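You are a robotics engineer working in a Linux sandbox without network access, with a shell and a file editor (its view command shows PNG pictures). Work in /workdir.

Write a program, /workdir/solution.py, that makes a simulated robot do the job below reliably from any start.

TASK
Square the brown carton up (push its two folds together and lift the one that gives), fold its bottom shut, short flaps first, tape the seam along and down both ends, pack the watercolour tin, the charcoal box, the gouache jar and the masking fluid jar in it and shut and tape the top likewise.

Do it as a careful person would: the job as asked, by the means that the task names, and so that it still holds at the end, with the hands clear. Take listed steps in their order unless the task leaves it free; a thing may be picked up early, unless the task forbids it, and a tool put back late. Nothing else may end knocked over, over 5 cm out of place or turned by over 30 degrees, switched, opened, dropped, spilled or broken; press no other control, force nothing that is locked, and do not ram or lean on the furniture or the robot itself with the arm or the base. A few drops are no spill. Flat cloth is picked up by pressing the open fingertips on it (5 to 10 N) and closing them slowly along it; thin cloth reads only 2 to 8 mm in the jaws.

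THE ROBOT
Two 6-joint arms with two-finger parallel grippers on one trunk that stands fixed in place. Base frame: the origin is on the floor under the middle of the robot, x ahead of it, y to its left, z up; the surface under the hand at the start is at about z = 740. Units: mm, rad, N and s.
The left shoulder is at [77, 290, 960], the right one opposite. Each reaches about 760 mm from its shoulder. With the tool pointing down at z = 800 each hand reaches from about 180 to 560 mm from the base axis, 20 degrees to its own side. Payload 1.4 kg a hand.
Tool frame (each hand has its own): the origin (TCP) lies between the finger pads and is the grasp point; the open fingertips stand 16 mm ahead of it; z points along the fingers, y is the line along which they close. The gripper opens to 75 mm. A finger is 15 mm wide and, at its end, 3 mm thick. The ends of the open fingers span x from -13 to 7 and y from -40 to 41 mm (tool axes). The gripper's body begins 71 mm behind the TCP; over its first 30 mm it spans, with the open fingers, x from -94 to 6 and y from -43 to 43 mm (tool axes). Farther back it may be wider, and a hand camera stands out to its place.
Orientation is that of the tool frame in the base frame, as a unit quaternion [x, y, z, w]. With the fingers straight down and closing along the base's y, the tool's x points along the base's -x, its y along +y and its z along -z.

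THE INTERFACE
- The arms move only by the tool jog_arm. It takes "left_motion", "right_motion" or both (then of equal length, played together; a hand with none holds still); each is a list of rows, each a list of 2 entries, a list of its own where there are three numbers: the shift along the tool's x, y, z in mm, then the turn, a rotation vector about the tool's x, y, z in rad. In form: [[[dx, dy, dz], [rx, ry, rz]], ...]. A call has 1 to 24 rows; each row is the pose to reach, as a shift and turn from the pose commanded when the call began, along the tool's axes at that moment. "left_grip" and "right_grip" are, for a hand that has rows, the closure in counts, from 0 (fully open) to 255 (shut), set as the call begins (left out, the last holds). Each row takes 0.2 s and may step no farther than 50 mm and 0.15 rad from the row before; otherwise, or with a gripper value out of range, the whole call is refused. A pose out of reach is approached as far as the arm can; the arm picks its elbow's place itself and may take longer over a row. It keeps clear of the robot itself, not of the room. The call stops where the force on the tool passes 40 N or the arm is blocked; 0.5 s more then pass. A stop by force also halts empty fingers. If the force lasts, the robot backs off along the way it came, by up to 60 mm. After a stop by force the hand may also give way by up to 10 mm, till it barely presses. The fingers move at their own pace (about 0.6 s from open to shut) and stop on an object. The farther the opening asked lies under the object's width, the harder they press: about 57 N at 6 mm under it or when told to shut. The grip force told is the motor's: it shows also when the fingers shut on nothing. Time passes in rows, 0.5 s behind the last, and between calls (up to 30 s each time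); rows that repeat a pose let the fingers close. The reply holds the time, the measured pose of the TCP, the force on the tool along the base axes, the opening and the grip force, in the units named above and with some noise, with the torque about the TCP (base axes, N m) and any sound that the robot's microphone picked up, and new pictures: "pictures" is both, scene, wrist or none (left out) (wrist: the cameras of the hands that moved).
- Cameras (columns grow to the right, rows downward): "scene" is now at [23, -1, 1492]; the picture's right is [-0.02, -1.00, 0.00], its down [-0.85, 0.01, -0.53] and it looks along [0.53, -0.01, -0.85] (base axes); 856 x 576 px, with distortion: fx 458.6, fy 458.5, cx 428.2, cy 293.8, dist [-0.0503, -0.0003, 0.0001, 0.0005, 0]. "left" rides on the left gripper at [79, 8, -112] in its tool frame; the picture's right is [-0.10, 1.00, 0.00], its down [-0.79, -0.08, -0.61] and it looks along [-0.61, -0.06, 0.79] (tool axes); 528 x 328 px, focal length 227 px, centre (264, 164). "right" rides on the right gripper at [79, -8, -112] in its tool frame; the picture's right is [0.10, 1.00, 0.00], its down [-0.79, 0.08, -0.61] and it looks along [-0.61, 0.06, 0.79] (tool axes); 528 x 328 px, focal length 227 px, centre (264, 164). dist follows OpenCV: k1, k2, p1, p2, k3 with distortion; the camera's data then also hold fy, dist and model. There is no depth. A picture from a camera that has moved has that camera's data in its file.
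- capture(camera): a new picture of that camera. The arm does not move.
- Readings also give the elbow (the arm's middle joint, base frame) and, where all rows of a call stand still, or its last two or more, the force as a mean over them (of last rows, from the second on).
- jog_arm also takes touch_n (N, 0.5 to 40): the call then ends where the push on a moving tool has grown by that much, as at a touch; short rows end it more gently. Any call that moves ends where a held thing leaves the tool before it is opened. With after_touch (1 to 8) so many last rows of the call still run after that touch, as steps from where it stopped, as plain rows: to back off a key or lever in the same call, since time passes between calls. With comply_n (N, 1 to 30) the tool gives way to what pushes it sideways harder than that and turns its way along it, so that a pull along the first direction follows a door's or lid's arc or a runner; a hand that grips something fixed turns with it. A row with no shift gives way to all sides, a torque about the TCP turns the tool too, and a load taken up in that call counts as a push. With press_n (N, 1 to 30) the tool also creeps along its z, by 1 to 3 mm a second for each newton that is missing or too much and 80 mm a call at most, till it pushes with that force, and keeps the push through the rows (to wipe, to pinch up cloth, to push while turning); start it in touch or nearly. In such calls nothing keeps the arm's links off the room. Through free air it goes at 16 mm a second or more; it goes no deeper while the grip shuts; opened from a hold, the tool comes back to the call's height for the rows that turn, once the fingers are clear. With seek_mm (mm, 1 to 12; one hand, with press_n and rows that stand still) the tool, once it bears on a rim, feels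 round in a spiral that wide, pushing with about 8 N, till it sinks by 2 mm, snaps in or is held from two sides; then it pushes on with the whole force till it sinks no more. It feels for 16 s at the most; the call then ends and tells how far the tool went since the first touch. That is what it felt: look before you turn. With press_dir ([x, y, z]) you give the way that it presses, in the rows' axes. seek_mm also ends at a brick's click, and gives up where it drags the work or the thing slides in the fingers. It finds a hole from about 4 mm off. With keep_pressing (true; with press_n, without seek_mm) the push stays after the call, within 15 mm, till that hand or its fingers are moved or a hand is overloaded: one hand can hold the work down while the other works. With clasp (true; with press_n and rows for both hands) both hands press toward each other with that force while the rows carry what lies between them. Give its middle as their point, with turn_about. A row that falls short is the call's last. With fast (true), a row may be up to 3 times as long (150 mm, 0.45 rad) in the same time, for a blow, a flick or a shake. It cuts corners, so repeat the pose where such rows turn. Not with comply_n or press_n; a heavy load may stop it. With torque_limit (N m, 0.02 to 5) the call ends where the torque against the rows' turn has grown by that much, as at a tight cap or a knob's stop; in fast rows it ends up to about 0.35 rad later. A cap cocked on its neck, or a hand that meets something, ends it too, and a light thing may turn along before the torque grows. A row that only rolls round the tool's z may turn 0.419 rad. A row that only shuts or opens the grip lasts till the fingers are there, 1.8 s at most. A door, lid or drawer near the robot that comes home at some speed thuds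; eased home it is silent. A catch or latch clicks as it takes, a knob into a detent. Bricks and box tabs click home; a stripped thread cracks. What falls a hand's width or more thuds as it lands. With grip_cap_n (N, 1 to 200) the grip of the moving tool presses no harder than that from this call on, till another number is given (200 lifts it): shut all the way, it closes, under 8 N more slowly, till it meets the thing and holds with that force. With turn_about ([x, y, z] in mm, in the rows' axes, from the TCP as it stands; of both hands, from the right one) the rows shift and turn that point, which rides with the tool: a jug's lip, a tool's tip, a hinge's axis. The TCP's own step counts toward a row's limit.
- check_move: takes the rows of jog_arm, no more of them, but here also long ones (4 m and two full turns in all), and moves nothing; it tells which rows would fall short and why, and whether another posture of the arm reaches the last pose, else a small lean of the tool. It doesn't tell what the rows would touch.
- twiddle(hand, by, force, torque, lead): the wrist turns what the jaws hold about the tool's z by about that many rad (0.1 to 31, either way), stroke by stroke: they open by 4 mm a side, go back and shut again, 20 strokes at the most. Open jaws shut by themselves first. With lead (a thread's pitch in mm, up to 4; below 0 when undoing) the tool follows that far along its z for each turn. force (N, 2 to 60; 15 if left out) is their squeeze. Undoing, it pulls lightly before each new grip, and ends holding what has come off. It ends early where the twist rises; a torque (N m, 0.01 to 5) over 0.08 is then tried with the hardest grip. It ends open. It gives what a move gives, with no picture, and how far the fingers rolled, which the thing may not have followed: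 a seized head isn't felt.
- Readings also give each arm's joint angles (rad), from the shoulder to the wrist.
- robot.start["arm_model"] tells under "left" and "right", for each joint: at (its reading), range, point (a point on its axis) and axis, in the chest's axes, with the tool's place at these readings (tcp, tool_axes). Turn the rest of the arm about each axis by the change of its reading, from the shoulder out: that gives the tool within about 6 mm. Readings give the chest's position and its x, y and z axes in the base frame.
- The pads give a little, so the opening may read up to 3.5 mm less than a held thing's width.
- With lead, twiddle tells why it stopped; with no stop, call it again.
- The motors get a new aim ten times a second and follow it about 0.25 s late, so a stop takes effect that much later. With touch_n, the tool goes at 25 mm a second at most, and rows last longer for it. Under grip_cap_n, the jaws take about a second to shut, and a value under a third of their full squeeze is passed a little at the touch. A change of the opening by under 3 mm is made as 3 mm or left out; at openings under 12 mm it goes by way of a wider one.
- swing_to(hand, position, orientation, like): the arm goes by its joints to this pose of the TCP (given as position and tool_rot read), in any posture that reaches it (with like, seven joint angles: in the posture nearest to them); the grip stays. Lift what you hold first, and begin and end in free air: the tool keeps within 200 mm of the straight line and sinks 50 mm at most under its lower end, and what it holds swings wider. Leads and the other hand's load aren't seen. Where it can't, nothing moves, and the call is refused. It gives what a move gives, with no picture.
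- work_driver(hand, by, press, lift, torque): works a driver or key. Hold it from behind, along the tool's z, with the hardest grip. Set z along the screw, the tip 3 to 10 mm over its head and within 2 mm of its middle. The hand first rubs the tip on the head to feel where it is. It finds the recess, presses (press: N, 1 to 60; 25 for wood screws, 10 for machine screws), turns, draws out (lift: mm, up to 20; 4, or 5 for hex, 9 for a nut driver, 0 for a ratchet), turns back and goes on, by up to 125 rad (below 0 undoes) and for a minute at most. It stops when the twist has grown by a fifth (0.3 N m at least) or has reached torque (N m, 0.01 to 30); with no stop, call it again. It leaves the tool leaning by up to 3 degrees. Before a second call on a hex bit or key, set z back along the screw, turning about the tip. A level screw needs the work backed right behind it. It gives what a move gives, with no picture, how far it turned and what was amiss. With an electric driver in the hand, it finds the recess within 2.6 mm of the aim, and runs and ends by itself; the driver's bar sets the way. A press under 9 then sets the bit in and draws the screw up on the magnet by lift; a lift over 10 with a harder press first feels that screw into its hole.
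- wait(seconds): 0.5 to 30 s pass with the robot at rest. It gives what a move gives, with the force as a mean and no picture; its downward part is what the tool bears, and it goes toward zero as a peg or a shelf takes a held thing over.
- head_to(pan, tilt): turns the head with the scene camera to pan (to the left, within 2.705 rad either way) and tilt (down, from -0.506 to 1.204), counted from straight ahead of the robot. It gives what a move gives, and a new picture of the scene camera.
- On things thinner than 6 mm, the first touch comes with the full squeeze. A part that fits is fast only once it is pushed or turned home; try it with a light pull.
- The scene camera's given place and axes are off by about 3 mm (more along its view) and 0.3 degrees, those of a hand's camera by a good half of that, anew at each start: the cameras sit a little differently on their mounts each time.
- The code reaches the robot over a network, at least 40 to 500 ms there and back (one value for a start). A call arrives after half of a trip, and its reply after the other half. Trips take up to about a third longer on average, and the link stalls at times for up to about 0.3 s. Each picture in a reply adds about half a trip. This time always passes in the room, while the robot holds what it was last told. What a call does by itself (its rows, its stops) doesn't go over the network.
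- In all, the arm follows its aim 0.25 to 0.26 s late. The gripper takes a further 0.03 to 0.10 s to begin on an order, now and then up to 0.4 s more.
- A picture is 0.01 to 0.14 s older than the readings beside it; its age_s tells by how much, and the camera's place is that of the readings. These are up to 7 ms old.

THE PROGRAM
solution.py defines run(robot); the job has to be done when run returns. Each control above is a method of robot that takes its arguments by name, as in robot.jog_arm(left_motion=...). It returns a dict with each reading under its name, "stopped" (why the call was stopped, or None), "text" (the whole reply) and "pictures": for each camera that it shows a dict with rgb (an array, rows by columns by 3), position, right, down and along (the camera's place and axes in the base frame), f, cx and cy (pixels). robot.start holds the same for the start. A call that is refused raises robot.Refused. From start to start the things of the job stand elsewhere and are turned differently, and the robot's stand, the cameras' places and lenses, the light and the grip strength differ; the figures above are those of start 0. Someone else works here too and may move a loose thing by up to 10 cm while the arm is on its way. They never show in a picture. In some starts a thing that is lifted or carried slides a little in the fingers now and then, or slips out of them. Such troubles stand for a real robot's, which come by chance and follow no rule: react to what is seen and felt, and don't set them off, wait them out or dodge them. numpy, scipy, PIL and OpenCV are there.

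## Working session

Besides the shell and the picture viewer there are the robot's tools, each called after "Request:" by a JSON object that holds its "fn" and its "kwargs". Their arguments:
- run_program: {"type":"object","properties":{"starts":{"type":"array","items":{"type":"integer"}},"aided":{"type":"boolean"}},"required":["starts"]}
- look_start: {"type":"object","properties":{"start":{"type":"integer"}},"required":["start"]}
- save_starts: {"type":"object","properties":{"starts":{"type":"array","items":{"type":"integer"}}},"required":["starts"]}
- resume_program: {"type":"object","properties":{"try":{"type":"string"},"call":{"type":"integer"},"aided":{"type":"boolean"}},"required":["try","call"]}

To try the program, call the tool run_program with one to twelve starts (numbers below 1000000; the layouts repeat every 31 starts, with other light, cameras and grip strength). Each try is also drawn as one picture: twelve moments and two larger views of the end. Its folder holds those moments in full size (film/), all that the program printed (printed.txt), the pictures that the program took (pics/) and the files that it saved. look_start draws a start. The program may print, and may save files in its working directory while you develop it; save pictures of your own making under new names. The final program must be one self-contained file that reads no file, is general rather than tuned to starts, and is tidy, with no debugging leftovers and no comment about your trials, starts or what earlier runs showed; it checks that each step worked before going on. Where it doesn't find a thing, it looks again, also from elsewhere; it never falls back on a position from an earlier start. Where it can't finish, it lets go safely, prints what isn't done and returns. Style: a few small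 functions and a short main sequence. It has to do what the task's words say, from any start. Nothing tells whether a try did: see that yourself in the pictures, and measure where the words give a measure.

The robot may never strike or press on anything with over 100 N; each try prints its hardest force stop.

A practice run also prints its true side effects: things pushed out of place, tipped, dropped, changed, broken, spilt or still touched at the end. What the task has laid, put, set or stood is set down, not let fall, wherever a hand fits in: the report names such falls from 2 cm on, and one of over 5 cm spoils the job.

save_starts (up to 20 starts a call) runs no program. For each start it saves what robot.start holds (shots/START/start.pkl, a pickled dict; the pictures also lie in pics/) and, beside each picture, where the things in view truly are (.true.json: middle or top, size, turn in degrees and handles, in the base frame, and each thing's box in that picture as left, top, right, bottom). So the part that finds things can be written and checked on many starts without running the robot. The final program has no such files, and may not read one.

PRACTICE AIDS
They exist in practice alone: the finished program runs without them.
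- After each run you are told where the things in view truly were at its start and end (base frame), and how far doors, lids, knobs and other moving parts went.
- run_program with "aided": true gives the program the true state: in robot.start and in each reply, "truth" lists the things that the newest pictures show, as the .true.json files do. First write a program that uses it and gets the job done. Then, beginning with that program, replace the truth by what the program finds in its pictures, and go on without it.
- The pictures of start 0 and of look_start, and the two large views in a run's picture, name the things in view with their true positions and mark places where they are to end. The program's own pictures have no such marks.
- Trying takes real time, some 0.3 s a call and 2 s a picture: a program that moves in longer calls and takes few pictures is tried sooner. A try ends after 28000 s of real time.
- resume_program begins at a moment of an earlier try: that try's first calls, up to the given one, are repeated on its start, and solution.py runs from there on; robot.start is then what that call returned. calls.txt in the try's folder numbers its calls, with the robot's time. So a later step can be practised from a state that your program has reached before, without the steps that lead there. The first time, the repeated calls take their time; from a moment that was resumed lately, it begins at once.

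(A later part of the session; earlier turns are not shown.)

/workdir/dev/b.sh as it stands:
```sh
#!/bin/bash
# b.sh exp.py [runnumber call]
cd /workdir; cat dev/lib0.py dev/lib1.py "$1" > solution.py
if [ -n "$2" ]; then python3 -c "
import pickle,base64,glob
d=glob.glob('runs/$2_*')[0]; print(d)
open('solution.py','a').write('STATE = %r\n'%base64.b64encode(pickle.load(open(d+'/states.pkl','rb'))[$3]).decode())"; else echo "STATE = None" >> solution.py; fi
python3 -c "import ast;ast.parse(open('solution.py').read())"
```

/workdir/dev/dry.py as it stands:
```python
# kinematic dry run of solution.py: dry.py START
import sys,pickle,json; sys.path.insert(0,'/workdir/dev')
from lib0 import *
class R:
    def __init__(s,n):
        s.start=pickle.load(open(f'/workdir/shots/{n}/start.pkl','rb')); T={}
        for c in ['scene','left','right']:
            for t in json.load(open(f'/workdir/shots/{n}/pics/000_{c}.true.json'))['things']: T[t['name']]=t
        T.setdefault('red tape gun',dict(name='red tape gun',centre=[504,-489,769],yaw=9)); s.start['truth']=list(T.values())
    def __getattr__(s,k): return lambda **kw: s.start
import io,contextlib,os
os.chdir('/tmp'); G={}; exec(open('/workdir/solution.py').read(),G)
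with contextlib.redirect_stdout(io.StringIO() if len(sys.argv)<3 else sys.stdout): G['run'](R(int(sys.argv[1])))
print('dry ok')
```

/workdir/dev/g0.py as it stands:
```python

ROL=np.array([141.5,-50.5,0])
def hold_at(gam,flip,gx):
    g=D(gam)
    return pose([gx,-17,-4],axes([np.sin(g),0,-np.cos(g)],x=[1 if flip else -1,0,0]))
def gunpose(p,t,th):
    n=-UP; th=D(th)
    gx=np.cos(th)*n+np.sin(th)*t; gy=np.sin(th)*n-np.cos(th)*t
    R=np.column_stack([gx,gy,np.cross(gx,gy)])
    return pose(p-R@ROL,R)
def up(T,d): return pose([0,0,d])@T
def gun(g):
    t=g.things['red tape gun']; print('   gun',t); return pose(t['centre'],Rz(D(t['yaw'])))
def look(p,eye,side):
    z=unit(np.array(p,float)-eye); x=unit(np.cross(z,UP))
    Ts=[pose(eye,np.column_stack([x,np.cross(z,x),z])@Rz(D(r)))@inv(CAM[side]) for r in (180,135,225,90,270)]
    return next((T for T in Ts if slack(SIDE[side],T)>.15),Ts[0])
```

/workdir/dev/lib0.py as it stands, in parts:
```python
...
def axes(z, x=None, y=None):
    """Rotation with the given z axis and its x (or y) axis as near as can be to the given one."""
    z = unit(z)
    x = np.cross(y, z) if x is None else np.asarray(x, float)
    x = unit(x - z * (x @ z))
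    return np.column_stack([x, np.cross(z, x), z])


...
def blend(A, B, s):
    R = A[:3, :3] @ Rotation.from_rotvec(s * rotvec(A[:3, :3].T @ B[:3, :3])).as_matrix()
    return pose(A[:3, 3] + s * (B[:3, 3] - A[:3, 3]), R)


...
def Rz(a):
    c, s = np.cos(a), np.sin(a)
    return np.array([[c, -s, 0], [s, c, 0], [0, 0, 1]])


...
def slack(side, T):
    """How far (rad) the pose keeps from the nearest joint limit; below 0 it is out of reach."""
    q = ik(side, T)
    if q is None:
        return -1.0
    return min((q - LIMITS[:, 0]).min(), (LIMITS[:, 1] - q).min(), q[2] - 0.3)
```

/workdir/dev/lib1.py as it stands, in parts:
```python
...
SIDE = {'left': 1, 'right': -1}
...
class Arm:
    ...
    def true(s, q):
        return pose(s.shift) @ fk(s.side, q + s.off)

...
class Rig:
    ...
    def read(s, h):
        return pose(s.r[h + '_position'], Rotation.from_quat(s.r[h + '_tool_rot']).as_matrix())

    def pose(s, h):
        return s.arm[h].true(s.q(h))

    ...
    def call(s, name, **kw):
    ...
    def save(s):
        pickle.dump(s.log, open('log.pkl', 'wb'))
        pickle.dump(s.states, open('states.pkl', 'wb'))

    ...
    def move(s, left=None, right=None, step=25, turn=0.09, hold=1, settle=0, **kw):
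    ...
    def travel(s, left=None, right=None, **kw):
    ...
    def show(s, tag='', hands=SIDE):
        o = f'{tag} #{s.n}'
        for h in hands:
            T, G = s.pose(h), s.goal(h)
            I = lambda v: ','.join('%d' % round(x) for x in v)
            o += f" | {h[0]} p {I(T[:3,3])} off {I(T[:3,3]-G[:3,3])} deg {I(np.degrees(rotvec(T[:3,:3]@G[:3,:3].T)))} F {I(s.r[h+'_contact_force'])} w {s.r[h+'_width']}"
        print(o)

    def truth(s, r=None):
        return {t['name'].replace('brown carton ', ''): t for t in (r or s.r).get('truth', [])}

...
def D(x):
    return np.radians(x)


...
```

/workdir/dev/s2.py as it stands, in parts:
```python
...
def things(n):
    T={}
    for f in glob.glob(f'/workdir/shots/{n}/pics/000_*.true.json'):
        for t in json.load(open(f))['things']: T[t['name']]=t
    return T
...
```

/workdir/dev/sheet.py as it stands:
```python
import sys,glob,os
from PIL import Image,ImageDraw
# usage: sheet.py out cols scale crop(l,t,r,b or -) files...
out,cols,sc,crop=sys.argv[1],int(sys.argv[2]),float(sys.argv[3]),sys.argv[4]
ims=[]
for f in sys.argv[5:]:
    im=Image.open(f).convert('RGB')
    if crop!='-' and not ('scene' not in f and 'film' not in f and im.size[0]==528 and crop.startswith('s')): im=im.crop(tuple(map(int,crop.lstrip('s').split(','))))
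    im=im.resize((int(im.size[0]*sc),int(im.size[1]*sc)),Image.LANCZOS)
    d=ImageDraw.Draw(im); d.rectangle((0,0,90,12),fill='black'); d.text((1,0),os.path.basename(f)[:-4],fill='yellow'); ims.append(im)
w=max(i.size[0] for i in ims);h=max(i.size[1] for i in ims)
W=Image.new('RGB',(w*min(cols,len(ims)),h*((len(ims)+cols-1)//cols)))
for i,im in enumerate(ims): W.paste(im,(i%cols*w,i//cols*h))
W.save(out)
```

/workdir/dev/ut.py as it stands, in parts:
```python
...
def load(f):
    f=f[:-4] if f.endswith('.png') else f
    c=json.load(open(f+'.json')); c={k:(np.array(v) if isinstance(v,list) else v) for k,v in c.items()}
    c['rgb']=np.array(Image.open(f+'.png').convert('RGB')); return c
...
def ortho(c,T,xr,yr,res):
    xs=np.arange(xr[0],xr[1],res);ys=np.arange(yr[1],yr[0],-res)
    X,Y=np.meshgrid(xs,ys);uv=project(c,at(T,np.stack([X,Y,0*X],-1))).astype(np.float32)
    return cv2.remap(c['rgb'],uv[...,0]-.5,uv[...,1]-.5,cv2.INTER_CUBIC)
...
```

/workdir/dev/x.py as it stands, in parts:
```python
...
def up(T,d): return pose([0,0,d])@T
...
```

```bash
cd /workdir/dev; rm -f *.png; d=$(ls -d ../runs/*start* | tail -1); python3 sheet.py a.png 4 1.2 0,0,300,200 $(ls $d/pics/*left.png | tail -7)
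```

```text
(no output)
```

View /workdir/dev/a.png

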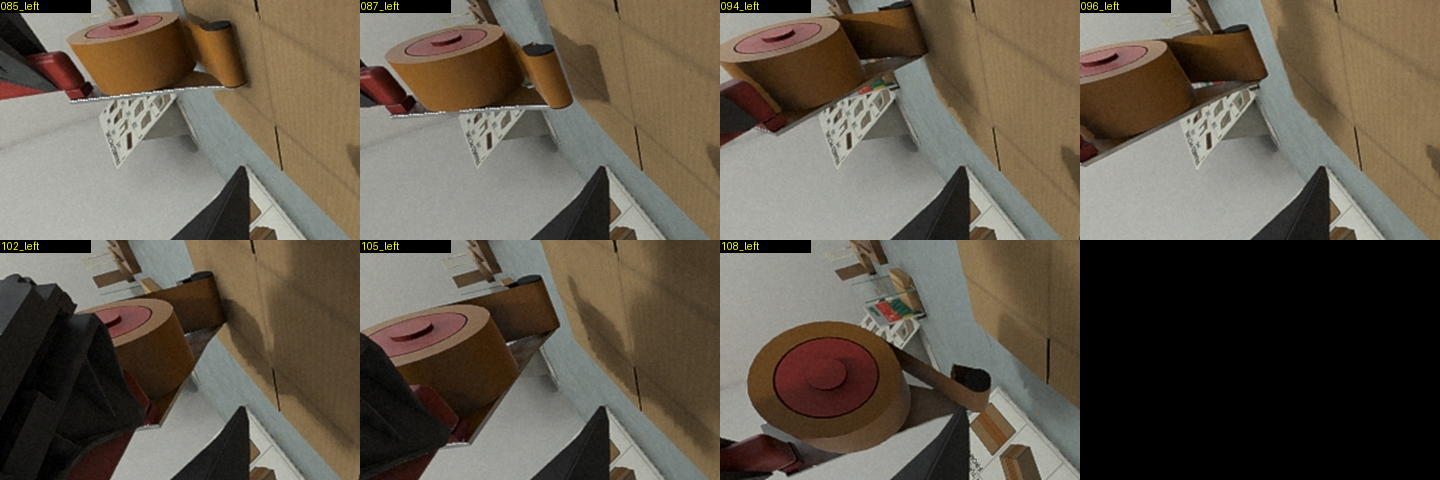

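```bash
cd /workdir/dev
cat > s3.py <<'EOF'
from ut import *
def hand(side,toe,d,p):
    toe,d=np.radians([toe,d]); dv=np.array([np.cos(d),0,-np.sin(d)])
    z=np.array([0,-side*np.cos(toe),0])+np.sin(toe)*dv
    R=axes(z,x=-dv)
    return pose(np.array(p)+[0,side*101,0]-R@[7,0,16],R)
for y in (0,-100,-200):
  for toe in (25,35,45):
    o=[]
    for d,z in ((-20,835),(0,835),(20,835),(45,890),(70,861),(90,861),(110,861),(125,861),(90,791),(110,791)):
        o.append('%d:%.2f/%.2f'%(d,*[slack(s,hand(s,toe,d,[440,y,z])) for s in (1,-1)]))
    print(y,toe,' '.join(o))
import json
for n in range(31):
    T={}
    for f in glob.glob(f'/workdir/shots/{n}/pics/000_*.true.json'):
        for t in json.load(open(f))['things']: T[t['name']]=t
    I=T.get('brown carton inside')
    print(n,I and (I['top'][:2],I['yaw']),[[int(v) for v in T[k]['centre'][:2]] if k in T else None for k in ('watercolour tin','charcoal box','gouache jar','masking fluid jar','carton leaflet','red tape gun')])
EOF
python3 s3.py
```

```text
0 25 -20:-0.55/-0.55 0:-0.18/-0.18 20:0.24/0.24 45:0.43/0.43 70:0.41/0.41 90:0.40/0.40 110:0.39/0.39 125:0.32/0.32 90:0.40/0.40 110:0.39/0.39
0 35 -20:-0.67/-0.67 0:-0.31/-0.31 20:0.16/0.16 45:0.42/0.42 70:0.40/0.40 90:0.39/0.39 110:0.40/0.40 125:0.20/0.20 90:0.39/0.39 110:0.40/0.40
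0 45 -20:-0.79/-0.79 0:-0.43/-0.43 20:0.09/0.09 45:0.39/0.39 70:0.36/0.36 90:0.36/0.36 110:0.38/0.38 125:0.08/0.08 90:0.36/0.36 110:0.38/0.38
-100 25 -20:-0.37/-0.87 0:-0.12/-0.14 20:0.17/0.19 45:0.15/0.28 70:-0.02/0.38 90:-0.12/0.45 110:-0.19/0.14 125:-0.21/-0.09 90:-0.12/0.45 110:-0.19/0.27
-100 35 -20:-0.51/-0.85 0:-0.22/-0.27 20:0.14/0.36 45:0.17/0.44 70:0.05/0.53 90:-0.02/0.56 110:-0.03/0.18 125:-0.01/-0.10 90:-0.02/0.61 110:-0.03/0.33
-100 45 -20:-0.63/-0.91 0:-0.31/-0.40 20:0.12/0.30 45:0.17/0.62 70:0.06/0.70 90:0.03/0.61 110:0.04/0.18 125:0.08/-0.14 90:0.03/0.73 110:0.04/0.35
-200 25 -20:-0.17/-1.71 0:0.03/-2.57 20:0.27/0.13 45:0.01/0.31 70:-0.24/0.18 90:-0.43/-0.02 110:-0.62/-0.24 125:-0.76/-0.42 90:-0.43/0.10 110:-0.62/-0.14
-200 35 -20:-0.30/-1.26 0:-0.05/-0.13 20:0.26/0.17 45:0.04/0.38 70:-0.17/0.47 90:-0.30/0.16 110:-0.40/-0.15 125:-0.44/-0.40 90:-0.30/0.32 110:-0.40/-0.02
-200 45 -20:-0.40/-1.07 0:-0.10/-0.25 20:0.27/0.30 45:0.03/0.50 70:-0.14/0.68 90:-0.23/0.29 110:-0.26/-0.10 125:-0.25/-0.42 90:-0.23/0.47 110:-0.26/0.06
0 ([519.0, -84.0], -174.0) [[321, 81], [435, 134], [561, 47], [572, 207], None, None]
1 ([358.0, -48.0], -97.0) [[436, 133], [624, 222], [421, 218], [577, 105], None, None]
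2 ([338.0, -185.0], -80.0) [[353, 107], [234, 125], [441, 2], [558, 134], [669, -222], None]
3 ([290.0, -241.0], -86.0) [[335, -62], [326, 83], [553, 99], [517, -80], [686, -213], None]
4 ([437.0, -230.0], -90.0) [[411, 2], [556, -67], [544, 108], [659, -42], None, None]
5 ([339.0, -271.0], -80.0) [[323, 24], [575, 43], [368, -81], [270, -90], [712, -334], [445, -637]]
6 ([409.0, -159.0], -89.0) [[308, 27], [456, 169], [461, 6], [666, 88], [707, -201], [561, -521]]
7 ([344.0, -230.0], -98.0) [[401, -51], [334, 54], [620, 69], [539, 11], None, None]
8 ([552.0, -171.0], -152.0) [[426, -52], [491, 69], [673, -51], [639, 26], None, None]
9 ([486.0, -102.0], -112.0) [[431, 147], [539, 268], [560, 110], [566, 188], None, [475, -470]]
10 ([352.0, -128.0], -74.0) [[441, 97], [318, 196], [550, 72], [614, 151], None, None]
11 ([430.0, -87.0], -92.0) [[730, 126], [436, 66], [687, -66], [565, 178], None, [553, -535]]
12 ([367.0, -170.0], -92.0) [[381, 26], [267, 147], [531, 53], [541, 134], None, None]
13 ([337.0, -180.0], -90.0) [[296, -10], [373, 98], [426, -14], [534, 46], [716, -250], [416, -566]]
14 ([401.0, -167.0], -100.0) [[433, 68], [562, -16], [547, 183], [469, 185], None, None]
15 ([365.0, -225.0], -78.0) [[237, -94], [342, 39], [430, -64], [493, 40], [727, -287], [461, -617]]
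16 ([454.0, -197.0], -72.0) [[490, -14], [480, 101], [584, 68], [687, 111], None, None]
17 ([325.0, -169.0], -98.0) [[335, 19], [338, 126], [551, -5], [501, 92], None, [483, -509]]
18 ([472.0, -197.0], -109.0) [[519, 40], [413, 44], [636, 61], [615, 139], None, None]
19 ([434.0, -102.0], -86.0) [[357, 89], [297, 224], [463, 161], [540, 230], [738, -195], [408, -454]]
20 ([387.0, -230.0], -90.0) [[477, -48], [352, 55], [583, -108], [314, -47], None, None]
21 ([465.0, -111.0], -94.0) [[463, 86], [330, 95], [623, 57], [468, 174], None, [486, -451]]
22 ([472.0, -252.0], -99.0) [[430, -40], [424, 65], [679, -34], [593, -72], None, None]
23 ([476.0, -145.0], -109.0) [[421, 26], [434, 170], [537, 68], [549, 199], None, None]
24 ([393.0, -161.0], -75.0) [[519, 96], [362, 94], [458, 201], [695, 24], None, None]
25 ([353.0, -174.0], -75.0) [[325, 141], [499, 56], [550, 205], [625, 161], [696, -210], None]
26 ([481.0, -69.0], -121.0) [[426, 112], [302, 169], [584, 148], [407, 220], None, [444, -459]]
27 ([467.0, -21.0], -99.0) [[401, 261], [662, 229], [543, 241], [499, 330], None, None]
28 ([318.0, -32.0], -113.0) [[405, 167], [283, 213], [521, 62], [554, 147], [698, -127], None]
29 ([388.0, -162.0], -55.0) [[379, 74], [500, 85], [505, 186], [422, 186], None, None]
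30 ([509.0, -192.0], -106.0) [[428, 28], [635, 84], [531, 120], [642, -19], None, None]
```

```bash
cd /workdir/dev; cat tab.py; rm -f *.png; cat > t3.py <<'EOF'
from ut import *
ims=[]
for n in range(31):
    c=load(f'/workdir/shots/{n}/pics/000_scene')
    T=pose([0,0,740],Rz(-np.pi/2))
    im=ortho(c,T,(-400,700),(150,850),4.5)
    im=Image.fromarray(im); d=ImageDraw.Draw(im,'RGBA')
    for y in (0,200): d.line(((400-y)/4.5,0,(400-y)/4.5,999),fill=(0,255,255,120))
    for x in (300,440,600): d.line((0,(850-x)/4.5,999,(850-x)/4.5),fill=(0,255,255,120))
    d.text((2,2),str(n),fill='yellow'); ims.append(np.array(im))
ims+= [ims[0]*0]*4
Image.fromarray(np.vstack([np.hstack(ims[i:i+7]) for i in range(0,35,7)])).save('a.png')
EOF
python3 t3.py
```

```text
import json,glob,pickle,numpy as np
for s in range(31):
    T={}
    for c in ['scene','left','right']:
        for t in json.load(open(f'shots/{s}/pics/000_{c}.true.json'))['things']: T[t['name']]=t
    ins=T.get('brown carton inside')
    print(s,'inside',ins['top'],ins['size'],ins['yaw'])
    for n,t in T.items():
        if 'carton' not in n: print('     ',n,t.get('centre'),t.get('size'),t.get('yaw'))
    for n,t in T.items():
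        if 'wall' in n: print('     ',n,t.get('centre'),t.get('pivot'),t.get('axis'),t['now'])
```

View /workdir/dev/a.png

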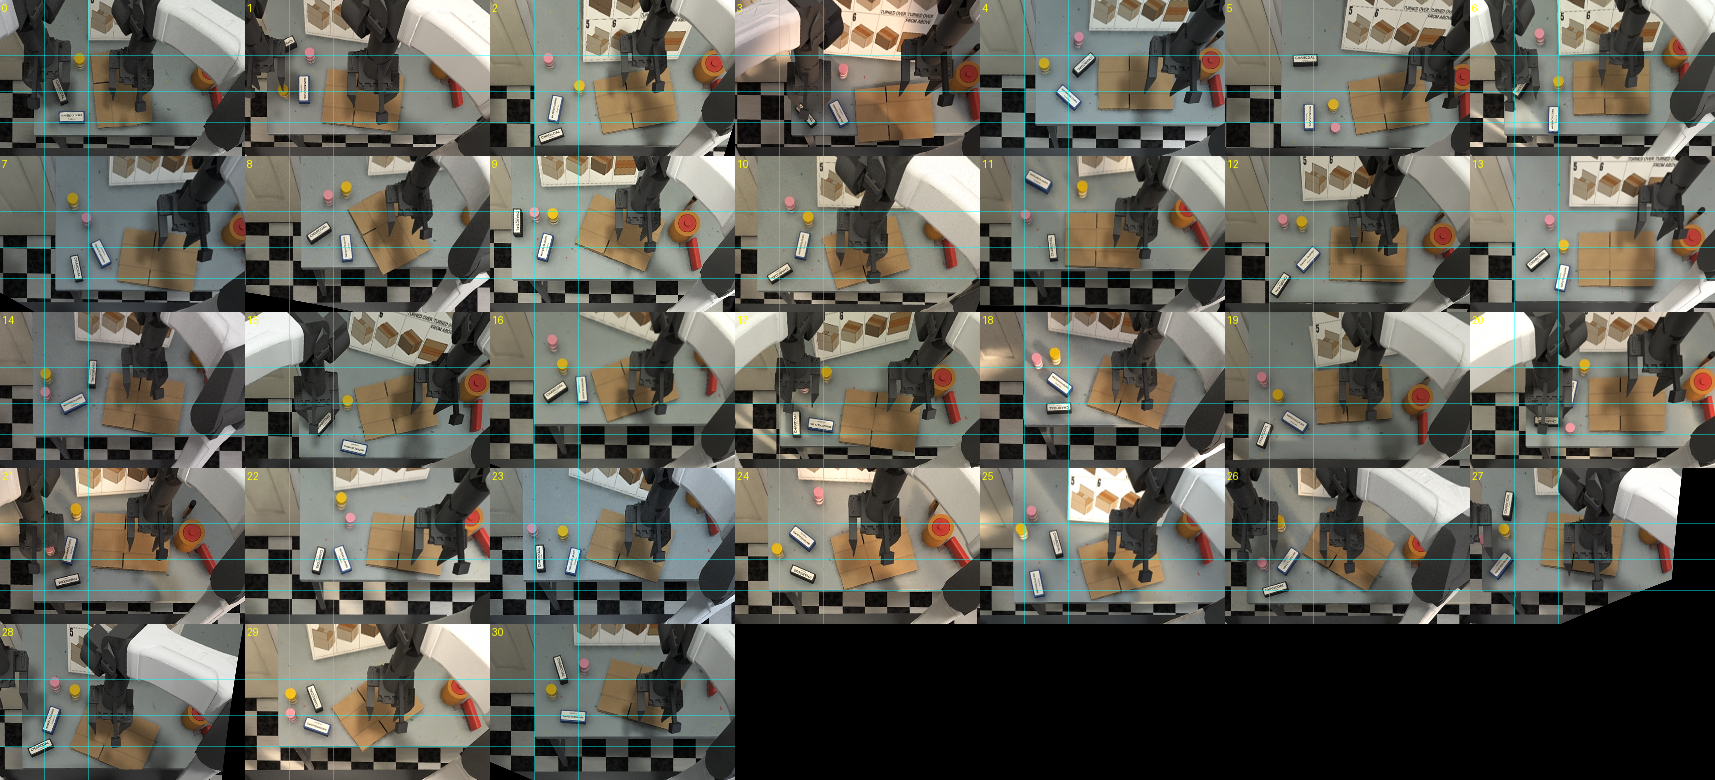

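```bash
cd /workdir/dev; cat >> g0.py <<'EOF'
X,Y=np.eye(3)[:2]
def claspers(C,d,gap=0,toe=35,off=(0,0)):
    # C: frame with y along the carton's long axis; d: pitch of the hands
    out={}
    for h,side in SIDE.items():
        dv=np.array([np.cos(D(d)),0,-np.sin(D(d))]); e=np.cross(dv,Y)
        R=axes(-side*np.cos(D(toe))*Y+np.sin(D(toe))*dv,x=-dv)
        out[h]=C@pose(off[0]*dv+off[1]*e+side*(101+gap)*Y-R@[7,0,16],R)
    return out
def squeeze(g,F,C):
    for h,side in SIDE.items(): g.arm[h].push=(-side*F*C[:3,1],np.array([7,0,16.]))
def parts(g):
    T=g.truth()
    print('    ',' '.join(''.join(w[0] if w != 'bottom' else '_' for w in k.split())+':%d'%t['now']+('(%d,%d,%d)'%tuple(t['centre']) if 'wall' in k else '') for k, t in sorted(T.items()) if 'now' in t), 'front',[T.get('brown carton',{}).get(k) for k in ('centre','yaw','tilt')])
EOF
cat > e10.py <<'EOF'

def main(g):
    g.call('head_to',pan=-0.05,tilt=0.95); parts(g)
    t=g.things['brown carton']; C=pose([*t['centre'][:2],813],Rz(D(t['yaw']+90))); C=C@pose([0,-6,0])
    g.travel(**{h:up(T,100) for h,T in claspers(C,20,40).items()},left_grip=0,right_grip=0)
    g.move(**claspers(C,20,30),settle=1); g.show('near')
    g.move(**claspers(C,20,0),step=10); squeeze(g,5,C); g.move(**claspers(C,20,0),hold=2,pictures='scene'); g.show('clasp'); parts(g)
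    C1=pose([430,-30,900]); 
    g.move(**claspers(up(C,40),20,0),step=15,pictures='scene'); g.show('lift'); parts(g)
    squeeze(g,5,C1)
    way=[claspers(blend(up(C,40),C1,min(1,2*s)),20+90*s) for s in np.linspace(0,1,10)[1:]]
    g.move(**{h:[w[h] for w in way] for h in SIDE},pictures='scene'); g.show('turned'); parts(g)
    C2=pose([430,-30,860])
    g.move(**claspers(C2,110,0),step=10,pictures='scene'); g.show('down'); parts(g)
    squeeze(g,0,C2); g.move(**claspers(C2,110,0),hold=0)
    g.move(**claspers(C2,110,30),step=15,pictures='scene'); g.show('off'); parts(g)
    g.travel(**{h:up(T,80) for h,T in claspers(C2,80,90).items()},pictures='both'); parts(g)
    for t in g.r['truth']: print(t)
EOF
cat g0.py e10.py > x.py; ./b.sh dev/x.py 016 72; python3 dry.py 1 v | grep -E "ERR|ok|Err"
```

```text
runs/016_start1
ERR right out of reach [ 379.8 -207.6  834.2] [-0.2  0.8  2.7 -1.5  0.5  1.5]
dry ok
```

```bash
cd /workdir/dev; python3 - <<'EOF'
s=open('dry.py').read()
s=s.replace("G['run'](R(int(sys.argv[1])))","r=R(int(sys.argv[1])); G.get('STATE') and r.start.update(truth=[]); G['run'](r)")
open('dry.py','w').write(s)
s=open('e10.py').read()
s=s.replace(',20,',',25,').replace('20+90','25+90').replace(',110,',',115,')
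open('e10.py','w').write(s)
EOF
cat g0.py e10.py > x.py; ./b.sh dev/x.py 016 72; python3 dry.py 1 v | grep -E "ERR|ok|Err"
```

```text
runs/016_start1
ERR right out of reach [ 389.1 -175.6  814.5] [-0.1  0.9  2.6 -1.6  0.6  1.6]
dry ok
```

```bash
cd /workdir/dev; cat > s4.py <<'EOF'
from ut import *
def hand(side,toe,d,p,w=101):
    toe,d=np.radians([toe,d]); dv=np.array([np.cos(d),0,-np.sin(d)])
    z=np.array([0,-side*np.cos(toe),0])+np.sin(toe)*dv
    R=axes(z,x=-dv)
    return pose(np.array(p)+[0,side*w,0]-R@[7,0,16],R)
for x,y,z in ((410,-30,815),(450,-30,815),(450,-30,880),(450,0,880),(450,-60,880)):
    print(x,y,z)
    for toe in (-30,-15,0,10,20,30,45):
        print('  %3d'%toe,' '.join('%5.2f'%min(slack(s,hand(s,toe,d,[x,y,z])) for s in (1,-1)) for d in range(-30,211,15)))
print('     ',' '.join('%5d'%d for d in range(-30,211,15)))
EOF
python3 s4.py
```

```text
410 -30 815
  -30 -0.55 -1.00 -1.00 -1.00 -1.00 -1.00 -1.00 -1.26 -1.34 -1.33 -1.30 -1.25 -1.17 -1.04 -0.82 -0.45  0.01
  -15 -0.31 -0.67 -1.00 -1.00 -1.00 -1.26 -1.57 -1.55 -1.49 -1.43 -1.34 -1.23 -1.09 -0.90 -0.63 -0.35 -0.05
    0 -2.57 -2.56 -2.55 -2.57 -2.60 -2.64 -2.70 -2.76 -2.83 -2.89 -2.94 -2.97 -3.00 -3.00 -3.00 -2.97 -2.93
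   10 -0.86 -0.53 -0.15  0.04  0.10  0.11  0.08 -0.01 -0.10 -0.18 -0.24 -0.27 -0.23 -0.15 -0.35 -2.69 -2.50
   20 -0.89 -0.61 -0.27 -0.02  0.24  0.28  0.24  0.19  0.16  0.15  0.16  0.20 -0.03 -0.26 -0.49 -2.53 -2.34
   30 -0.98 -0.72 -0.41 -0.11  0.21  0.32  0.28  0.25  0.23  0.24  0.26  0.15 -0.13 -0.39 -0.65 -2.36 -2.17
   45 -1.11 -0.90 -0.62 -0.24  0.17  0.30  0.26  0.24  0.24  0.25  0.28  0.02 -0.31 -0.65 -1.00 -1.00 -1.00
450 -30 815
  -30 -1.00 -1.00 -1.00 -1.00 -1.00 -1.00 -1.00 -1.00 -1.11 -1.18 -1.16 -1.11 -1.01 -0.86 -0.61 -0.24  0.17
  -15 -1.00 -1.00 -1.00 -1.00 -1.00 -1.00 -1.00 -1.21 -1.30 -1.26 -1.19 -1.08 -0.93 -0.73 -0.45 -0.17  0.12
    0 -2.32 -2.26 -2.16 -1.00 -1.00 -2.32 -2.43 -2.53 -2.62 -2.69 -2.76 -2.80 -2.83 -2.85 -2.84 -2.82 -2.78
   10 -0.68 -0.36  0.00  0.09  0.10  0.11  0.11  0.03 -0.05 -0.12 -0.16 -0.17 -0.11 -0.32 -0.52 -2.51 -2.32
   20 -0.73 -0.45 -0.12  0.13  0.27  0.28  0.26  0.22  0.20  0.19  0.20  0.07 -0.20 -0.45 -0.69 -2.32 -2.13
   30 -0.81 -0.56 -0.24  0.05  0.37  0.33  0.30  0.27  0.26  0.26  0.28 -0.01 -0.33 -0.64 -0.99 -1.00 -1.00
   45 -0.94 -0.73 -0.43 -0.07  0.32  0.32  0.28  0.26  0.26  0.27  0.20 -0.18 -1.00 -1.00 -1.00 -1.00 -1.00
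450 -30 880
  -30 -1.00 -1.00 -1.00 -1.00 -1.00 -1.00 -1.00 -1.22 -1.27 -1.25 -1.20 -1.11 -0.98 -0.77 -0.43  0.03  0.42
  -15 -1.00 -1.00 -1.00 -1.00 -1.00 -1.11 -1.42 -1.42 -1.37 -1.29 -1.19 -1.06 -0.88 -0.62 -0.28  0.04  0.24
    0 -2.28 -2.25 -2.25 -2.27 -2.32 -2.38 -2.46 -2.53 -2.60 -2.66 -2.71 -2.75 -2.76 -2.76 -2.75 -2.72 -2.67
   10 -0.60 -0.26  0.09  0.09  0.10  0.11  0.11  0.03 -0.05 -0.12 -0.16 -0.17 -0.20 -0.40 -0.60 -2.44 -2.26
   20 -0.64 -0.34  0.02  0.26  0.27  0.28  0.26  0.22  0.20  0.19  0.20 -0.04 -0.29 -0.52 -0.74 -2.28 -2.11
   30 -0.73 -0.44 -0.09  0.23  0.38  0.33  0.30  0.27  0.26  0.26  0.16 -0.14 -0.42 -0.69 -0.95 -2.08 -1.92
   45 -0.89 -0.62 -0.26  0.15  0.36  0.32  0.28  0.26  0.26  0.27  0.04 -0.32 -0.76 -1.00 -1.00 -1.00 -1.00
450 0 880
  -30 -1.00 -1.00 -1.00 -1.00 -1.00 -1.00 -1.00 -1.14 -1.17 -1.15 -1.10 -1.03 -0.91 -0.71 -0.41  0.02  0.44
  -15 -0.54 -1.00 -1.00 -1.00 -1.00 -1.00 -1.28 -1.24 -1.18 -1.10 -1.01 -0.90 -0.75 -0.54 -0.27  0.07  0.33
    0  0.00  0.00  0.00  0.00 -0.04 -0.30 -0.56 -0.82 -1.08 -0.82 -0.56 -0.30 -0.15 -0.14 -0.11 -0.06 -0.01
   10 -0.36 -0.12  0.13  0.16  0.16  0.16  0.15  0.15  0.14  0.13  0.13  0.12  0.01 -0.30 -0.59 -2.35 -2.10
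   20 -0.53 -0.27  0.02  0.33  0.34  0.33  0.33  0.32  0.32  0.31  0.30  0.11 -0.19 -0.47 -0.74 -2.24 -2.03
   30 -0.66 -0.40 -0.09  0.26  0.45  0.43  0.42  0.41  0.41  0.41  0.29 -0.04 -0.36 -0.66 -0.93 -2.06 -1.88
   45 -0.84 -0.59 -0.26  0.16  0.42  0.39  0.37  0.36  0.37  0.37  0.11 -0.27 -0.72 -1.00 -1.00 -1.00 -1.00
450 -60 880
  -30 -1.00 -1.00 -1.00 -1.00 -1.00 -1.00 -1.00 -1.28 -1.36 -1.35 -1.29 -1.20 -1.06 -0.82 -0.44  0.05  0.42
  -15 -1.00 -1.00 -1.00 -1.00 -1.00 -1.00 -1.46 -1.56 -1.55 -1.51 -1.42 -1.29 -1.08 -0.75 -0.27  0.04  0.16
    0 -2.26 -2.24 -2.23 -2.26 -2.30 -2.37 -2.45 -2.52 -2.59 -2.65 -2.70 -2.74 -2.75 -2.75 -2.74 -2.71 -2.66
   10 -1.04 -0.64  0.02  0.03  0.06  0.09 -0.04 -0.18 -0.32 -0.46 -0.61 -0.77 -0.95 -0.94 -0.60 -2.47 -2.33
   20 -0.80 -0.43  0.03  0.19  0.21  0.21  0.13  0.06  0.00 -0.04 -0.05 -0.16 -0.37 -0.57 -0.77 -2.30 -2.15
   30 -0.82 -0.49 -0.08  0.22  0.33  0.25  0.19  0.15  0.12  0.11  0.05 -0.22 -0.48 -0.73 -0.98 -2.08 -1.94
   45 -0.93 -0.65 -0.26  0.16  0.32  0.25  0.20  0.17  0.16  0.17 -0.03 -0.38 -1.00 -1.00 -1.00 -1.00 -1.00
        -30   -15     0    15    30    45    60    75    90   105   120   135   150   165   180   195   210
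```

```bash
cd /workdir/dev; sed -i 's/toe=35,off/toe=23,off/' g0.py; sed -i 's/\[430,-30,/[440,-20,/g' e10.py; cat g0.py e10.py > x.py; ./b.sh dev/x.py 016 72; python3 dry.py 1 v | grep -E "ERR|ok|Err"
```

```text
runs/016_start1
dry ok
```

Request:
{"fn": "resume_program", "kwargs": {"try": "016_start1", "call": 72, "aided": true}}

```text
start 1: the program ran to its end; ended at 144 s after 12 calls; force stops 0; side effects: none; picture: runs/024_start1/film.png
truly, at the start (base frame, mm): brown carton middle [402.0, -53.0, 742.0], turned -97.0 degrees; watercolour tin middle [436.0, 133.0, 751.0], turned 90.0 degrees; brown carton inside top [358.0, -48.0, 813.0], turned -97.0 degrees; charcoal box middle [624.0, 222.0, 753.0], turned 26.0 degrees; gouache jar middle [421.0, 218.0, 761.0], turned 131.0 degrees; masking fluid jar middle [577.0, 105.0, 761.0], turned -72.0 degrees; brown carton back bottom flap middle [300.0, -182.0, 751.0], turned to 0.0 degrees (shut 90.0, open 0.0); brown carton front bottom flap middle [317.0, -43.0, 742.0], turned to 0.0 degrees (shut 90.0, open 0.0); brown carton left bottom flap middle [324.0, -14.0, 748.0], turned to 0.0 degrees (shut 90.0, open 0.0); brown carton back wall middle [386.0, -192.0, 751.0], turned to 178.0 degrees (shut 90.0, open 0.0); brown carton left wall middle [406.0, -23.0, 748.0], turned to 2.0 degrees (shut 90.0, open 0.0); brown carton left top flap middle [488.0, -33.0, 748.0], turned to 0.0 degrees (shut 90.0, open 0.0); brown carton back top flap middle [472.0, -202.0, 751.0], turned to 0.0 degrees (shut 90.0, open 0.0); brown carton front top flap middle [488.0, -63.0, 742.0], turned to 0.0 degrees (shut 90.0, open 0.0)
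truly, at the end (base frame, mm): watercolour tin middle [434.0, 129.0, 751.0], turned 88.0 degrees; charcoal box middle [624.0, 222.0, 753.0], turned 26.0 degrees; gouache jar middle [380.0, 235.0, 762.0], turned -160.0 degrees; masking fluid jar middle [577.0, 105.0, 761.0], turned -72.0 degrees; brown carton left wall middle [391.0, 93.0, 814.0], turned to 85.3 degrees (shut 90.0, open 0.0); brown carton left top flap middle [474.0, 90.0, 814.0], turned to -1.5 degrees (shut 90.0, open 0.0); brown carton right top flap middle [463.0, -114.0, 813.0], turned to 1.1 degrees (shut 90.0, open 0.0); brown carton right wall middle [381.0, -111.0, 813.0], turned to 85.3 degrees (shut 90.0, open 0.0); brown carton left bottom flap middle [309.0, 97.0, 814.0], turned to 0.0 degrees (shut 90.0, open 0.0); brown carton back wall middle [386.0, -15.0, 885.0], turned to 94.7 degrees (shut 90.0, open 0.0); brown carton back top flap middle [472.0, -19.0, 884.0], turned to 0.9 degrees (shut 90.0, open 0.0); brown carton right bottom flap middle [299.0, -106.0, 813.0], turned to -0.0 degrees (shut 90.0, open 0.0); brown carton back bottom flap middle [300.0, -10.0, 885.0], turned to 0.1 degrees (shut 90.0, open 0.0); brown carton front top flap middle [473.0, -8.0, 742.0], turned to 1.2 degrees (shut 90.0, open 0.0); brown carton front bottom flap middle [300.0, 1.0, 742.0], turned to 0.2 degrees (shut 90.0, open 0.0); red tape gun middle [504.0, -489.0, 769.0], turned 9.0 degrees
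truly, parts that move: brown carton back bottom flap turns from 90 (shut) to 0 (open) degrees: 0 at the start, 0 to 0.1 on the way, 0.1 at the end; brown carton front bottom flap turns from 90 (shut) to 0 (open) degrees: 0 at the start, 0 to 0.2 on the way, 0.2 at the end; brown carton left bottom flap turns from 90 (shut) to 0 (open) degrees: 0 at the start, 0 to 0 on the way, 0 at the end; brown carton back wall turns from 90 (shut) to 0 (open) degrees: 178 at the start, 45 to 178 on the way, 94.7 at the end; brown carton left wall turns from 90 (shut) to 0 (open) degrees: 2 at the start, 2 to 135 on the way, 85.3 at the end; brown carton left top flap turns from 90 (shut) to 0 (open) degrees: 0 at the start, -1.5 to 4 on the way, -1.5 at the end; brown carton back top flap turns from 90 (shut) to 0 (open) degrees: 0 at the start, -0.2 to 0.9 on the way, 0.9 at the end; brown carton front top flap turns from 90 (shut) to 0 (open) degrees: 0 at the start, 0 to 1.2 on the way, 1.2 at the end
wall', 'centre': [391.0, 93.0, 814.0], 'moves': 'turns', 'axis': [-1.0, 0.05, 0.0], 'pivot': [391.0, 85.0, 883.0], 'now': 85.3, 'shut_open': [90.0, 0.0]}
{'name': 'brown carton left top flap', 'centre': [474.0, 90.0, 814.0], 'handles': [[501.0, 89.0, 814.0]], 'moves': 'turns', 'axis': [0.0, 0.08, -1.0], 'pivot': [438.0, 90.0, 814.0], 'now': -1.5, 'shut_open': [90.0, 0.0]}
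{'name': 'brown carton right top flap', 'centre': [463.0, -114.0, 813.0], 'handles': [[491.0, -115.0, 813.0]], 'moves': 'turns', 'axis': [0.0, -0.08, 1.0], 'pivot': [428.0, -113.0, 813.0], 'now': 1.1, 'shut_open': [90.0, 0.0]}
{'name': 'brown carton right wall', 'centre': [381.0, -111.0, 813.0], 'moves': 'turns', 'axis': [-1.0, 0.05, 0.0], 'pivot': [381.0, -103.0, 743.0], 'now': 85.3, 'shut_open': [90.0, 0.0]}
{'name': 'brown carton left bottom flap', 'centre': [309.0, 97.0, 814.0], 'handles': [[282.0, 97.0, 836.0]], 'moves': 'turns', 'axis': [0.0, -0.08, 1.0], 'pivot': [345.0, 95.0, 814.0], 'now': 0.0, 'shut_open': [90.0, 0.0]}
{'name': 'brown carton back wall', 'centre': [386.0, -15.0, 885.0], 'moves': 'turns', 'axis': [-1.0, 0.05, 0.0], 'pivot': [381.0, -114.0, 883.0], 'now': 94.7, 'shut_open': [90.0, 0.0]}
{'name': 'brown carton back top flap', 'centre': [472.0, -19.0, 884.0], 'handles': [[499.0, -20.0, 884.0]], 'moves': 'turns', 'axis': [0.05, 1.0, 0.0], 'pivot': [436.0, -17.0, 885.0], 'now': 0.9, 'shut_open': [90.0, 0.0]}
{'name': 'brown carton right bottom flap', 'centre': [299.0, -106.0, 813.0], 'handles': [[272.0, -103.0, 791.0]], 'moves': 'turns', 'axis': [0.0, 0.08, -1.0], 'pivot': [334.0, -108.0, 813.0], 'now': -0.0, 'shut_open': [90.0, 0.0]}
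{'name': 'brown carton back bottom flap', 'centre': [300.0, -10.0, 885.0], 'handles': [[271.0, -41.0, 885.0]], 'moves': 'turns', 'axis': [-0.05, -1.0, 0.0], 'pivot': [335.0, -12.0, 885.0], 'now': 0.1, 'shut_open': [90.0, 0.0]}
{'name': 'brown carton front top flap', 'centre': [473.0, -8.0, 742.0], 'handles': [[500.0, -9.0, 743.0]], 'moves': 'turns', 'axis': [-0.05, -1.0, 0.0], 'pivot': [437.0, -6.0, 742.0], 'now': 1.2, 'shut_open': [90.0, 0.0]}
{'name': 'brown carton front bottom flap', 'centre': [300.0, 1.0, 742.0], 'handles': [[275.0, 35.0, 742.0]], 'moves': 'turns', 'axis': [0.05, 1.0, 0.0], 'pivot': [336.0, -1.0, 742.0], 'now': 0.2, 'shut_open': [90.0, 0.0]}
{'name': 'red tape gun', 'centre': [504.0, -489.0, 769.0], 'size': [307.0, 125.0, 58.0], 'yaw': 9.0, 'tilt': 0, 'foot_top_z': [740.0, 798.0], 'handles': [[414.0, -521.0, 769.0]]}
```

```bash
cd /workdir/dev; rm -f *.png; d=$(ls -d ../runs/*start* | tail -1); python3 sheet.py a.png 3 1 s180,130,700,460 $(ls $d/pics/*scene.png | tail -6)
```

```text
(no output)
```

View /workdir/dev/a.png

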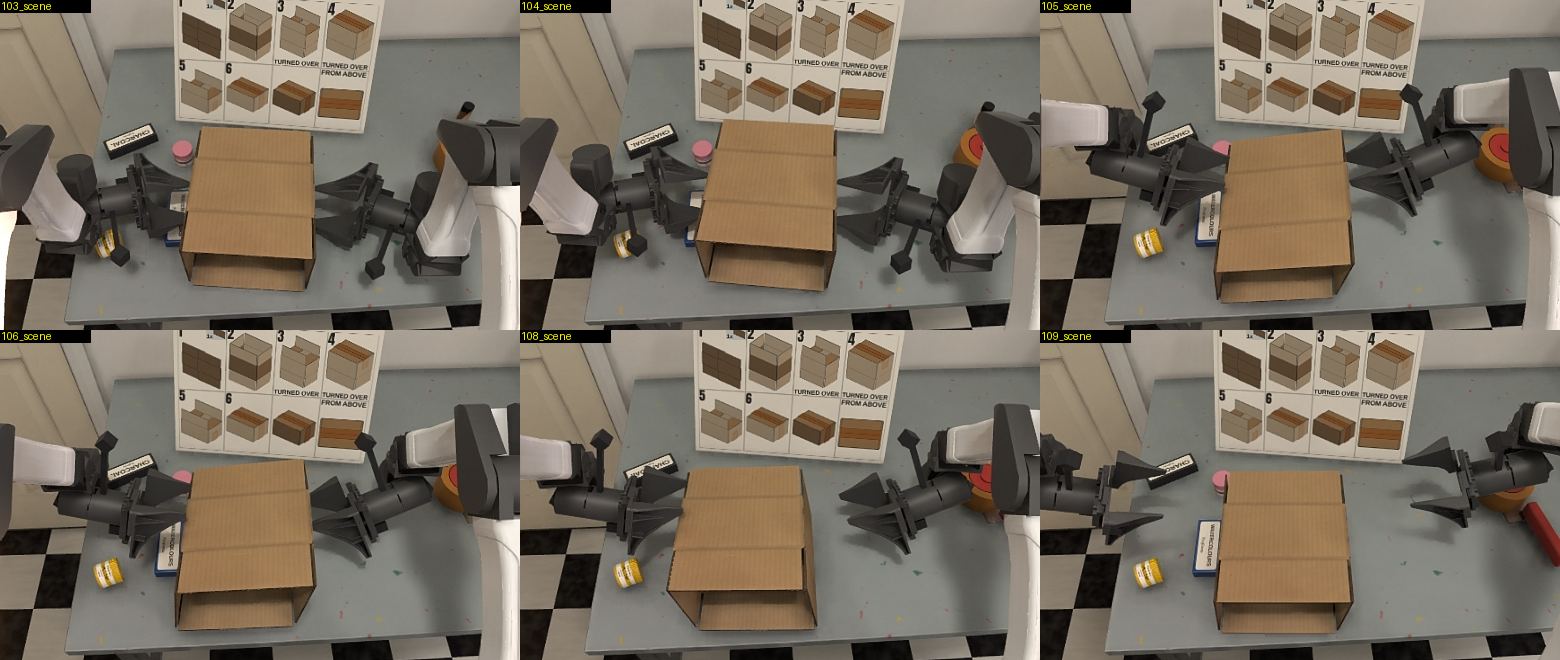

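```bash
cd /workdir/dev; head -16 ../runs/024_start1/printed.txt | cut -c1-220
```

```text
     b_f:0 btf:0 bw:94(409,-34,885) f_f:0 l_f:0 ltf:1 lw:85(423,73,814) r_f:0 rtf:0 rw:85(397,-129,813) front [[411.0, -23.0, 742.0], -97.0, 0]
near #76 | l p 429,120,820 off 1,1,7 deg 0,-2,0 F -2,2,6 w 74.0 | r p 391,-176,819 off -1,0,6 deg 0,-2,1 F -6,0,10 w 74.4
clasp #78 | l p 425,90,819 off 0,1,6 deg -1,-3,0 F 1,7,6 w 74.0 | r p 402,-147,818 off 6,-1,5 deg 0,-3,0 F -2,-6,6 w 74.7
     b_f:0 btf:0 bw:90(412,-28,885) f_f:0 l_f:0 ltf:1 lw:89(423,73,814) r_f:0 rtf:0 rw:89(400,-129,814) front [[412.0, -28.0, 742.0], -97.0, 0]
lift #79 | l p 425,89,847 off 0,1,-6 deg 1,1,1 F 2,6,-2 w 74.7 | r p 395,-147,849 off -1,-1,-4 deg 0,0,-1 F 0,-4,-2 w 75.1
     b_f:0 btf:0 bw:90(411,-28,913) f_f:0 l_f:0 ltf:1 lw:89(421,72,839) r_f:0 rtf:0 rw:89(391,-129,844) front [[402.0, -29.0, 770.0], -98.0, 4]
turned #80 | l p 440,90,907 off 0,-8,7 deg -1,-1,-1 F -2,0,2 w 74.4 | r p 438,-133,898 off -2,5,-2 deg 0,0,1 F -3,-1,1 w 75.1
     b_f:0 btf:0 bw:106(385,-14,903) f_f:0 l_f:0 ltf:1 lw:73(392,92,813) r_f:0 rtf:3 rw:73(379,-107,850) front [[386.0, -1.0, 760.0], -94.0, 11]
down #81 | l p 446,89,898 off 6,-9,38 deg -9,-5,0 F -2,0,8 w 74.4 | r p 436,-133,859 off -4,5,-1 deg 0,0,1 F 1,-2,1 w 75.1
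     b_f:0 btf:0 bw:106(394,-18,903) f_f:0 l_f:0 ltf:1 lw:73(396,91,816) r_f:0 rtf:3 rw:73(384,-110,848) front [[386.0, -1.0, 761.0], -94.0, 10]
off #83 | l p 458,129,895 off 18,0,35 deg -7,-6,3 F 0,0,6 w 74.4 | r p 443,-170,861 off 3,-1,1 deg 0,0,0 F -3,1,1 w 75.1
     b_f:0 btf:0 bw:82(399,24,892) f_f:0 l_f:0 ltf:0 lw:98(399,112,816) r_f:0 rtf:1 rw:98(385,-91,827) front [[385.0, -3.0, 751.0], -94.0, 6]
     b_f:0 btf:0 bw:94(386,-15,885) f_f:0 ftf:1 l_f:0 ltf:-1 lw:85(391,93,814) r_f:0 rtf:1 rw:85(381,-111,813) front [None, None, None]
{'name': 'watercolour tin', 'centre': [434.0, 129.0, 751.0], 'size': [50.0, 115.0, 22.0], 'yaw': 88.0, 'tilt': 0, 'foot_top_z': [740.0, 762.0]}
{'name': 'charcoal box', 'centre': [624.0, 222.0, 753.0], 'size': [36.0, 110.0, 26.0], 'yaw': 26.0, 'tilt': 0, 'foot_top_z': [740.0, 766.0]}
{'name': 'gouache jar', 'centre': [380.0, 235.0, 762.0], 'size': [45.0, 45.0, 42.0], 'yaw': -160.0, 'tilt': 89, 'foot_top_z': [733.0, 791.0]}
```

```bash
cd /workdir/dev
cat > s5.py <<'EOF'
from ut import *
import itertools
def hand(side,toe,d,p,yaw,w=101,flip=1):
    toe,d=np.radians([toe,d]); dv=np.array([np.cos(d),0,-np.sin(d)])
    z=np.array([0,-side*np.cos(toe),0])+np.sin(toe)*dv
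    R=axes(z,x=-dv*flip)
    return pose(p,Rz(np.radians(yaw)))@pose(np.array([0,side*w,0])-R@[7,0,16],R)
for flip in (1,-1):
 for x,y in ((420,-30),(450,-30),(420,-80),(450,-80),(420,-130),(450,-130)):
  for yaw in (-15,0,15):
    o=[]
    for s in (1,-1):
        best=(-9,)
        for d0 in range(-10,50,5):
            r=[max((slack(s,hand(s,t,d0+a,[x,y,z],yaw,flip=flip)),t) for t in range(10,65,5)) for a,z in ((0,840),(45,900),(90,870))]
            best=max(best,(min(r)[0],d0,[t for _,t in r]))
        o.append('%.2f d%d %s'%best)
    print(flip,x,y,yaw,o)
EOF
python3 s5.py
```

```text
1 420 -30 -15 ['0.28 d10 [30, 45, 40]', '0.08 d30 [60, 40, 55]']
1 420 -30 0 ['0.26 d30 [20, 35, 40]', '0.36 d25 [30, 35, 25]']
1 420 -30 15 ['-0.12 d25 [60, 45, 60]', '0.19 d10 [35, 55, 60]']
1 450 -30 -15 ['0.24 d5 [25, 45, 45]', '0.09 d30 [60, 40, 55]']
1 450 -30 0 ['0.28 d20 [15, 35, 40]', '0.36 d20 [25, 35, 25]']
1 450 -30 15 ['-0.09 d25 [60, 45, 60]', '0.21 d5 [35, 55, 60]']
1 420 -80 -15 ['0.35 d15 [25, 35, 25]', '0.34 d40 [25, 25, 30]']
1 420 -80 0 ['0.10 d20 [10, 40, 55]', '0.27 d20 [35, 45, 35]']
1 420 -80 15 ['-0.26 d25 [55, 45, 60]', '0.15 d5 [40, 60, 60]']
1 450 -80 -15 ['0.30 d10 [25, 35, 20]', '0.31 d35 [20, 30, 35]']
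1 450 -80 0 ['0.12 d20 [10, 40, 55]', '0.29 d15 [30, 45, 40]']
1 450 -80 15 ['-0.23 d25 [55, 45, 60]', '0.15 d5 [40, 60, 60]']
1 420 -130 -15 ['0.33 d15 [25, 30, 35]', '0.40 d30 [30, 40, 25]']
1 420 -130 0 ['-0.03 d25 [50, 45, 60]', '0.24 d15 [40, 55, 55]']
1 420 -130 15 ['-0.39 d30 [40, 50, 60]', '0.18 d5 [45, 60, 60]']
1 450 -130 -15 ['0.37 d10 [25, 30, 30]', '0.37 d30 [30, 35, 25]']
1 450 -130 0 ['0.00 d25 [35, 50, 60]', '0.26 d10 [35, 55, 60]']
1 450 -130 15 ['-0.35 d30 [30, 50, 60]', '0.06 d5 [45, 60, 60]']
-1 420 -30 -15 ['0.12 d10 [15, 60, 35]', '0.39 d45 [60, 50, 35]']
-1 420 -30 0 ['0.40 d30 [60, 55, 30]', '0.21 d30 [20, 60, 15]']
-1 420 -30 15 ['0.50 d40 [60, 50, 45]', '0.13 d10 [25, 60, 60]']
-1 450 -30 -15 ['0.10 d5 [15, 60, 40]', '0.42 d40 [60, 50, 35]']
-1 450 -30 0 ['0.37 d25 [60, 60, 30]', '0.22 d25 [60, 60, 15]']
-1 450 -30 15 ['0.54 d30 [60, 55, 45]', '0.05 d5 [25, 60, 60]']
-1 420 -80 -15 ['0.19 d15 [15, 60, 20]', '0.28 d45 [60, 50, 25]']
-1 420 -80 0 ['0.49 d30 [60, 50, 35]', '0.17 d20 [20, 60, 40]']
-1 420 -80 15 ['0.65 d30 [60, 55, 50]', '0.10 d10 [35, 60, 60]']
-1 450 -80 -15 ['0.18 d10 [15, 60, 20]', '0.32 d40 [60, 50, 25]']
-1 450 -80 0 ['0.47 d25 [60, 60, 35]', '0.17 d15 [20, 60, 40]']
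-1 450 -80 15 ['0.65 d30 [60, 55, 45]', '0.11 d5 [30, 60, 60]']
-1 420 -130 -15 ['0.29 d20 [60, 60, 20]', '0.20 d30 [15, 60, 25]']
-1 420 -130 0 ['0.55 d25 [60, 55, 40]', '0.16 d15 [30, 60, 60]']
-1 420 -130 15 ['0.77 d25 [60, 55, 50]', '0.06 d10 [45, 60, 60]']
-1 450 -130 -15 ['0.27 d15 [15, 60, 20]', '0.23 d30 [15, 60, 20]']
-1 450 -130 0 ['0.53 d25 [60, 50, 35]', '0.14 d10 [25, 60, 60]']
-1 450 -130 15 ['0.74 d25 [60, 55, 45]', '0.04 d5 [35, 60, 60]']
```

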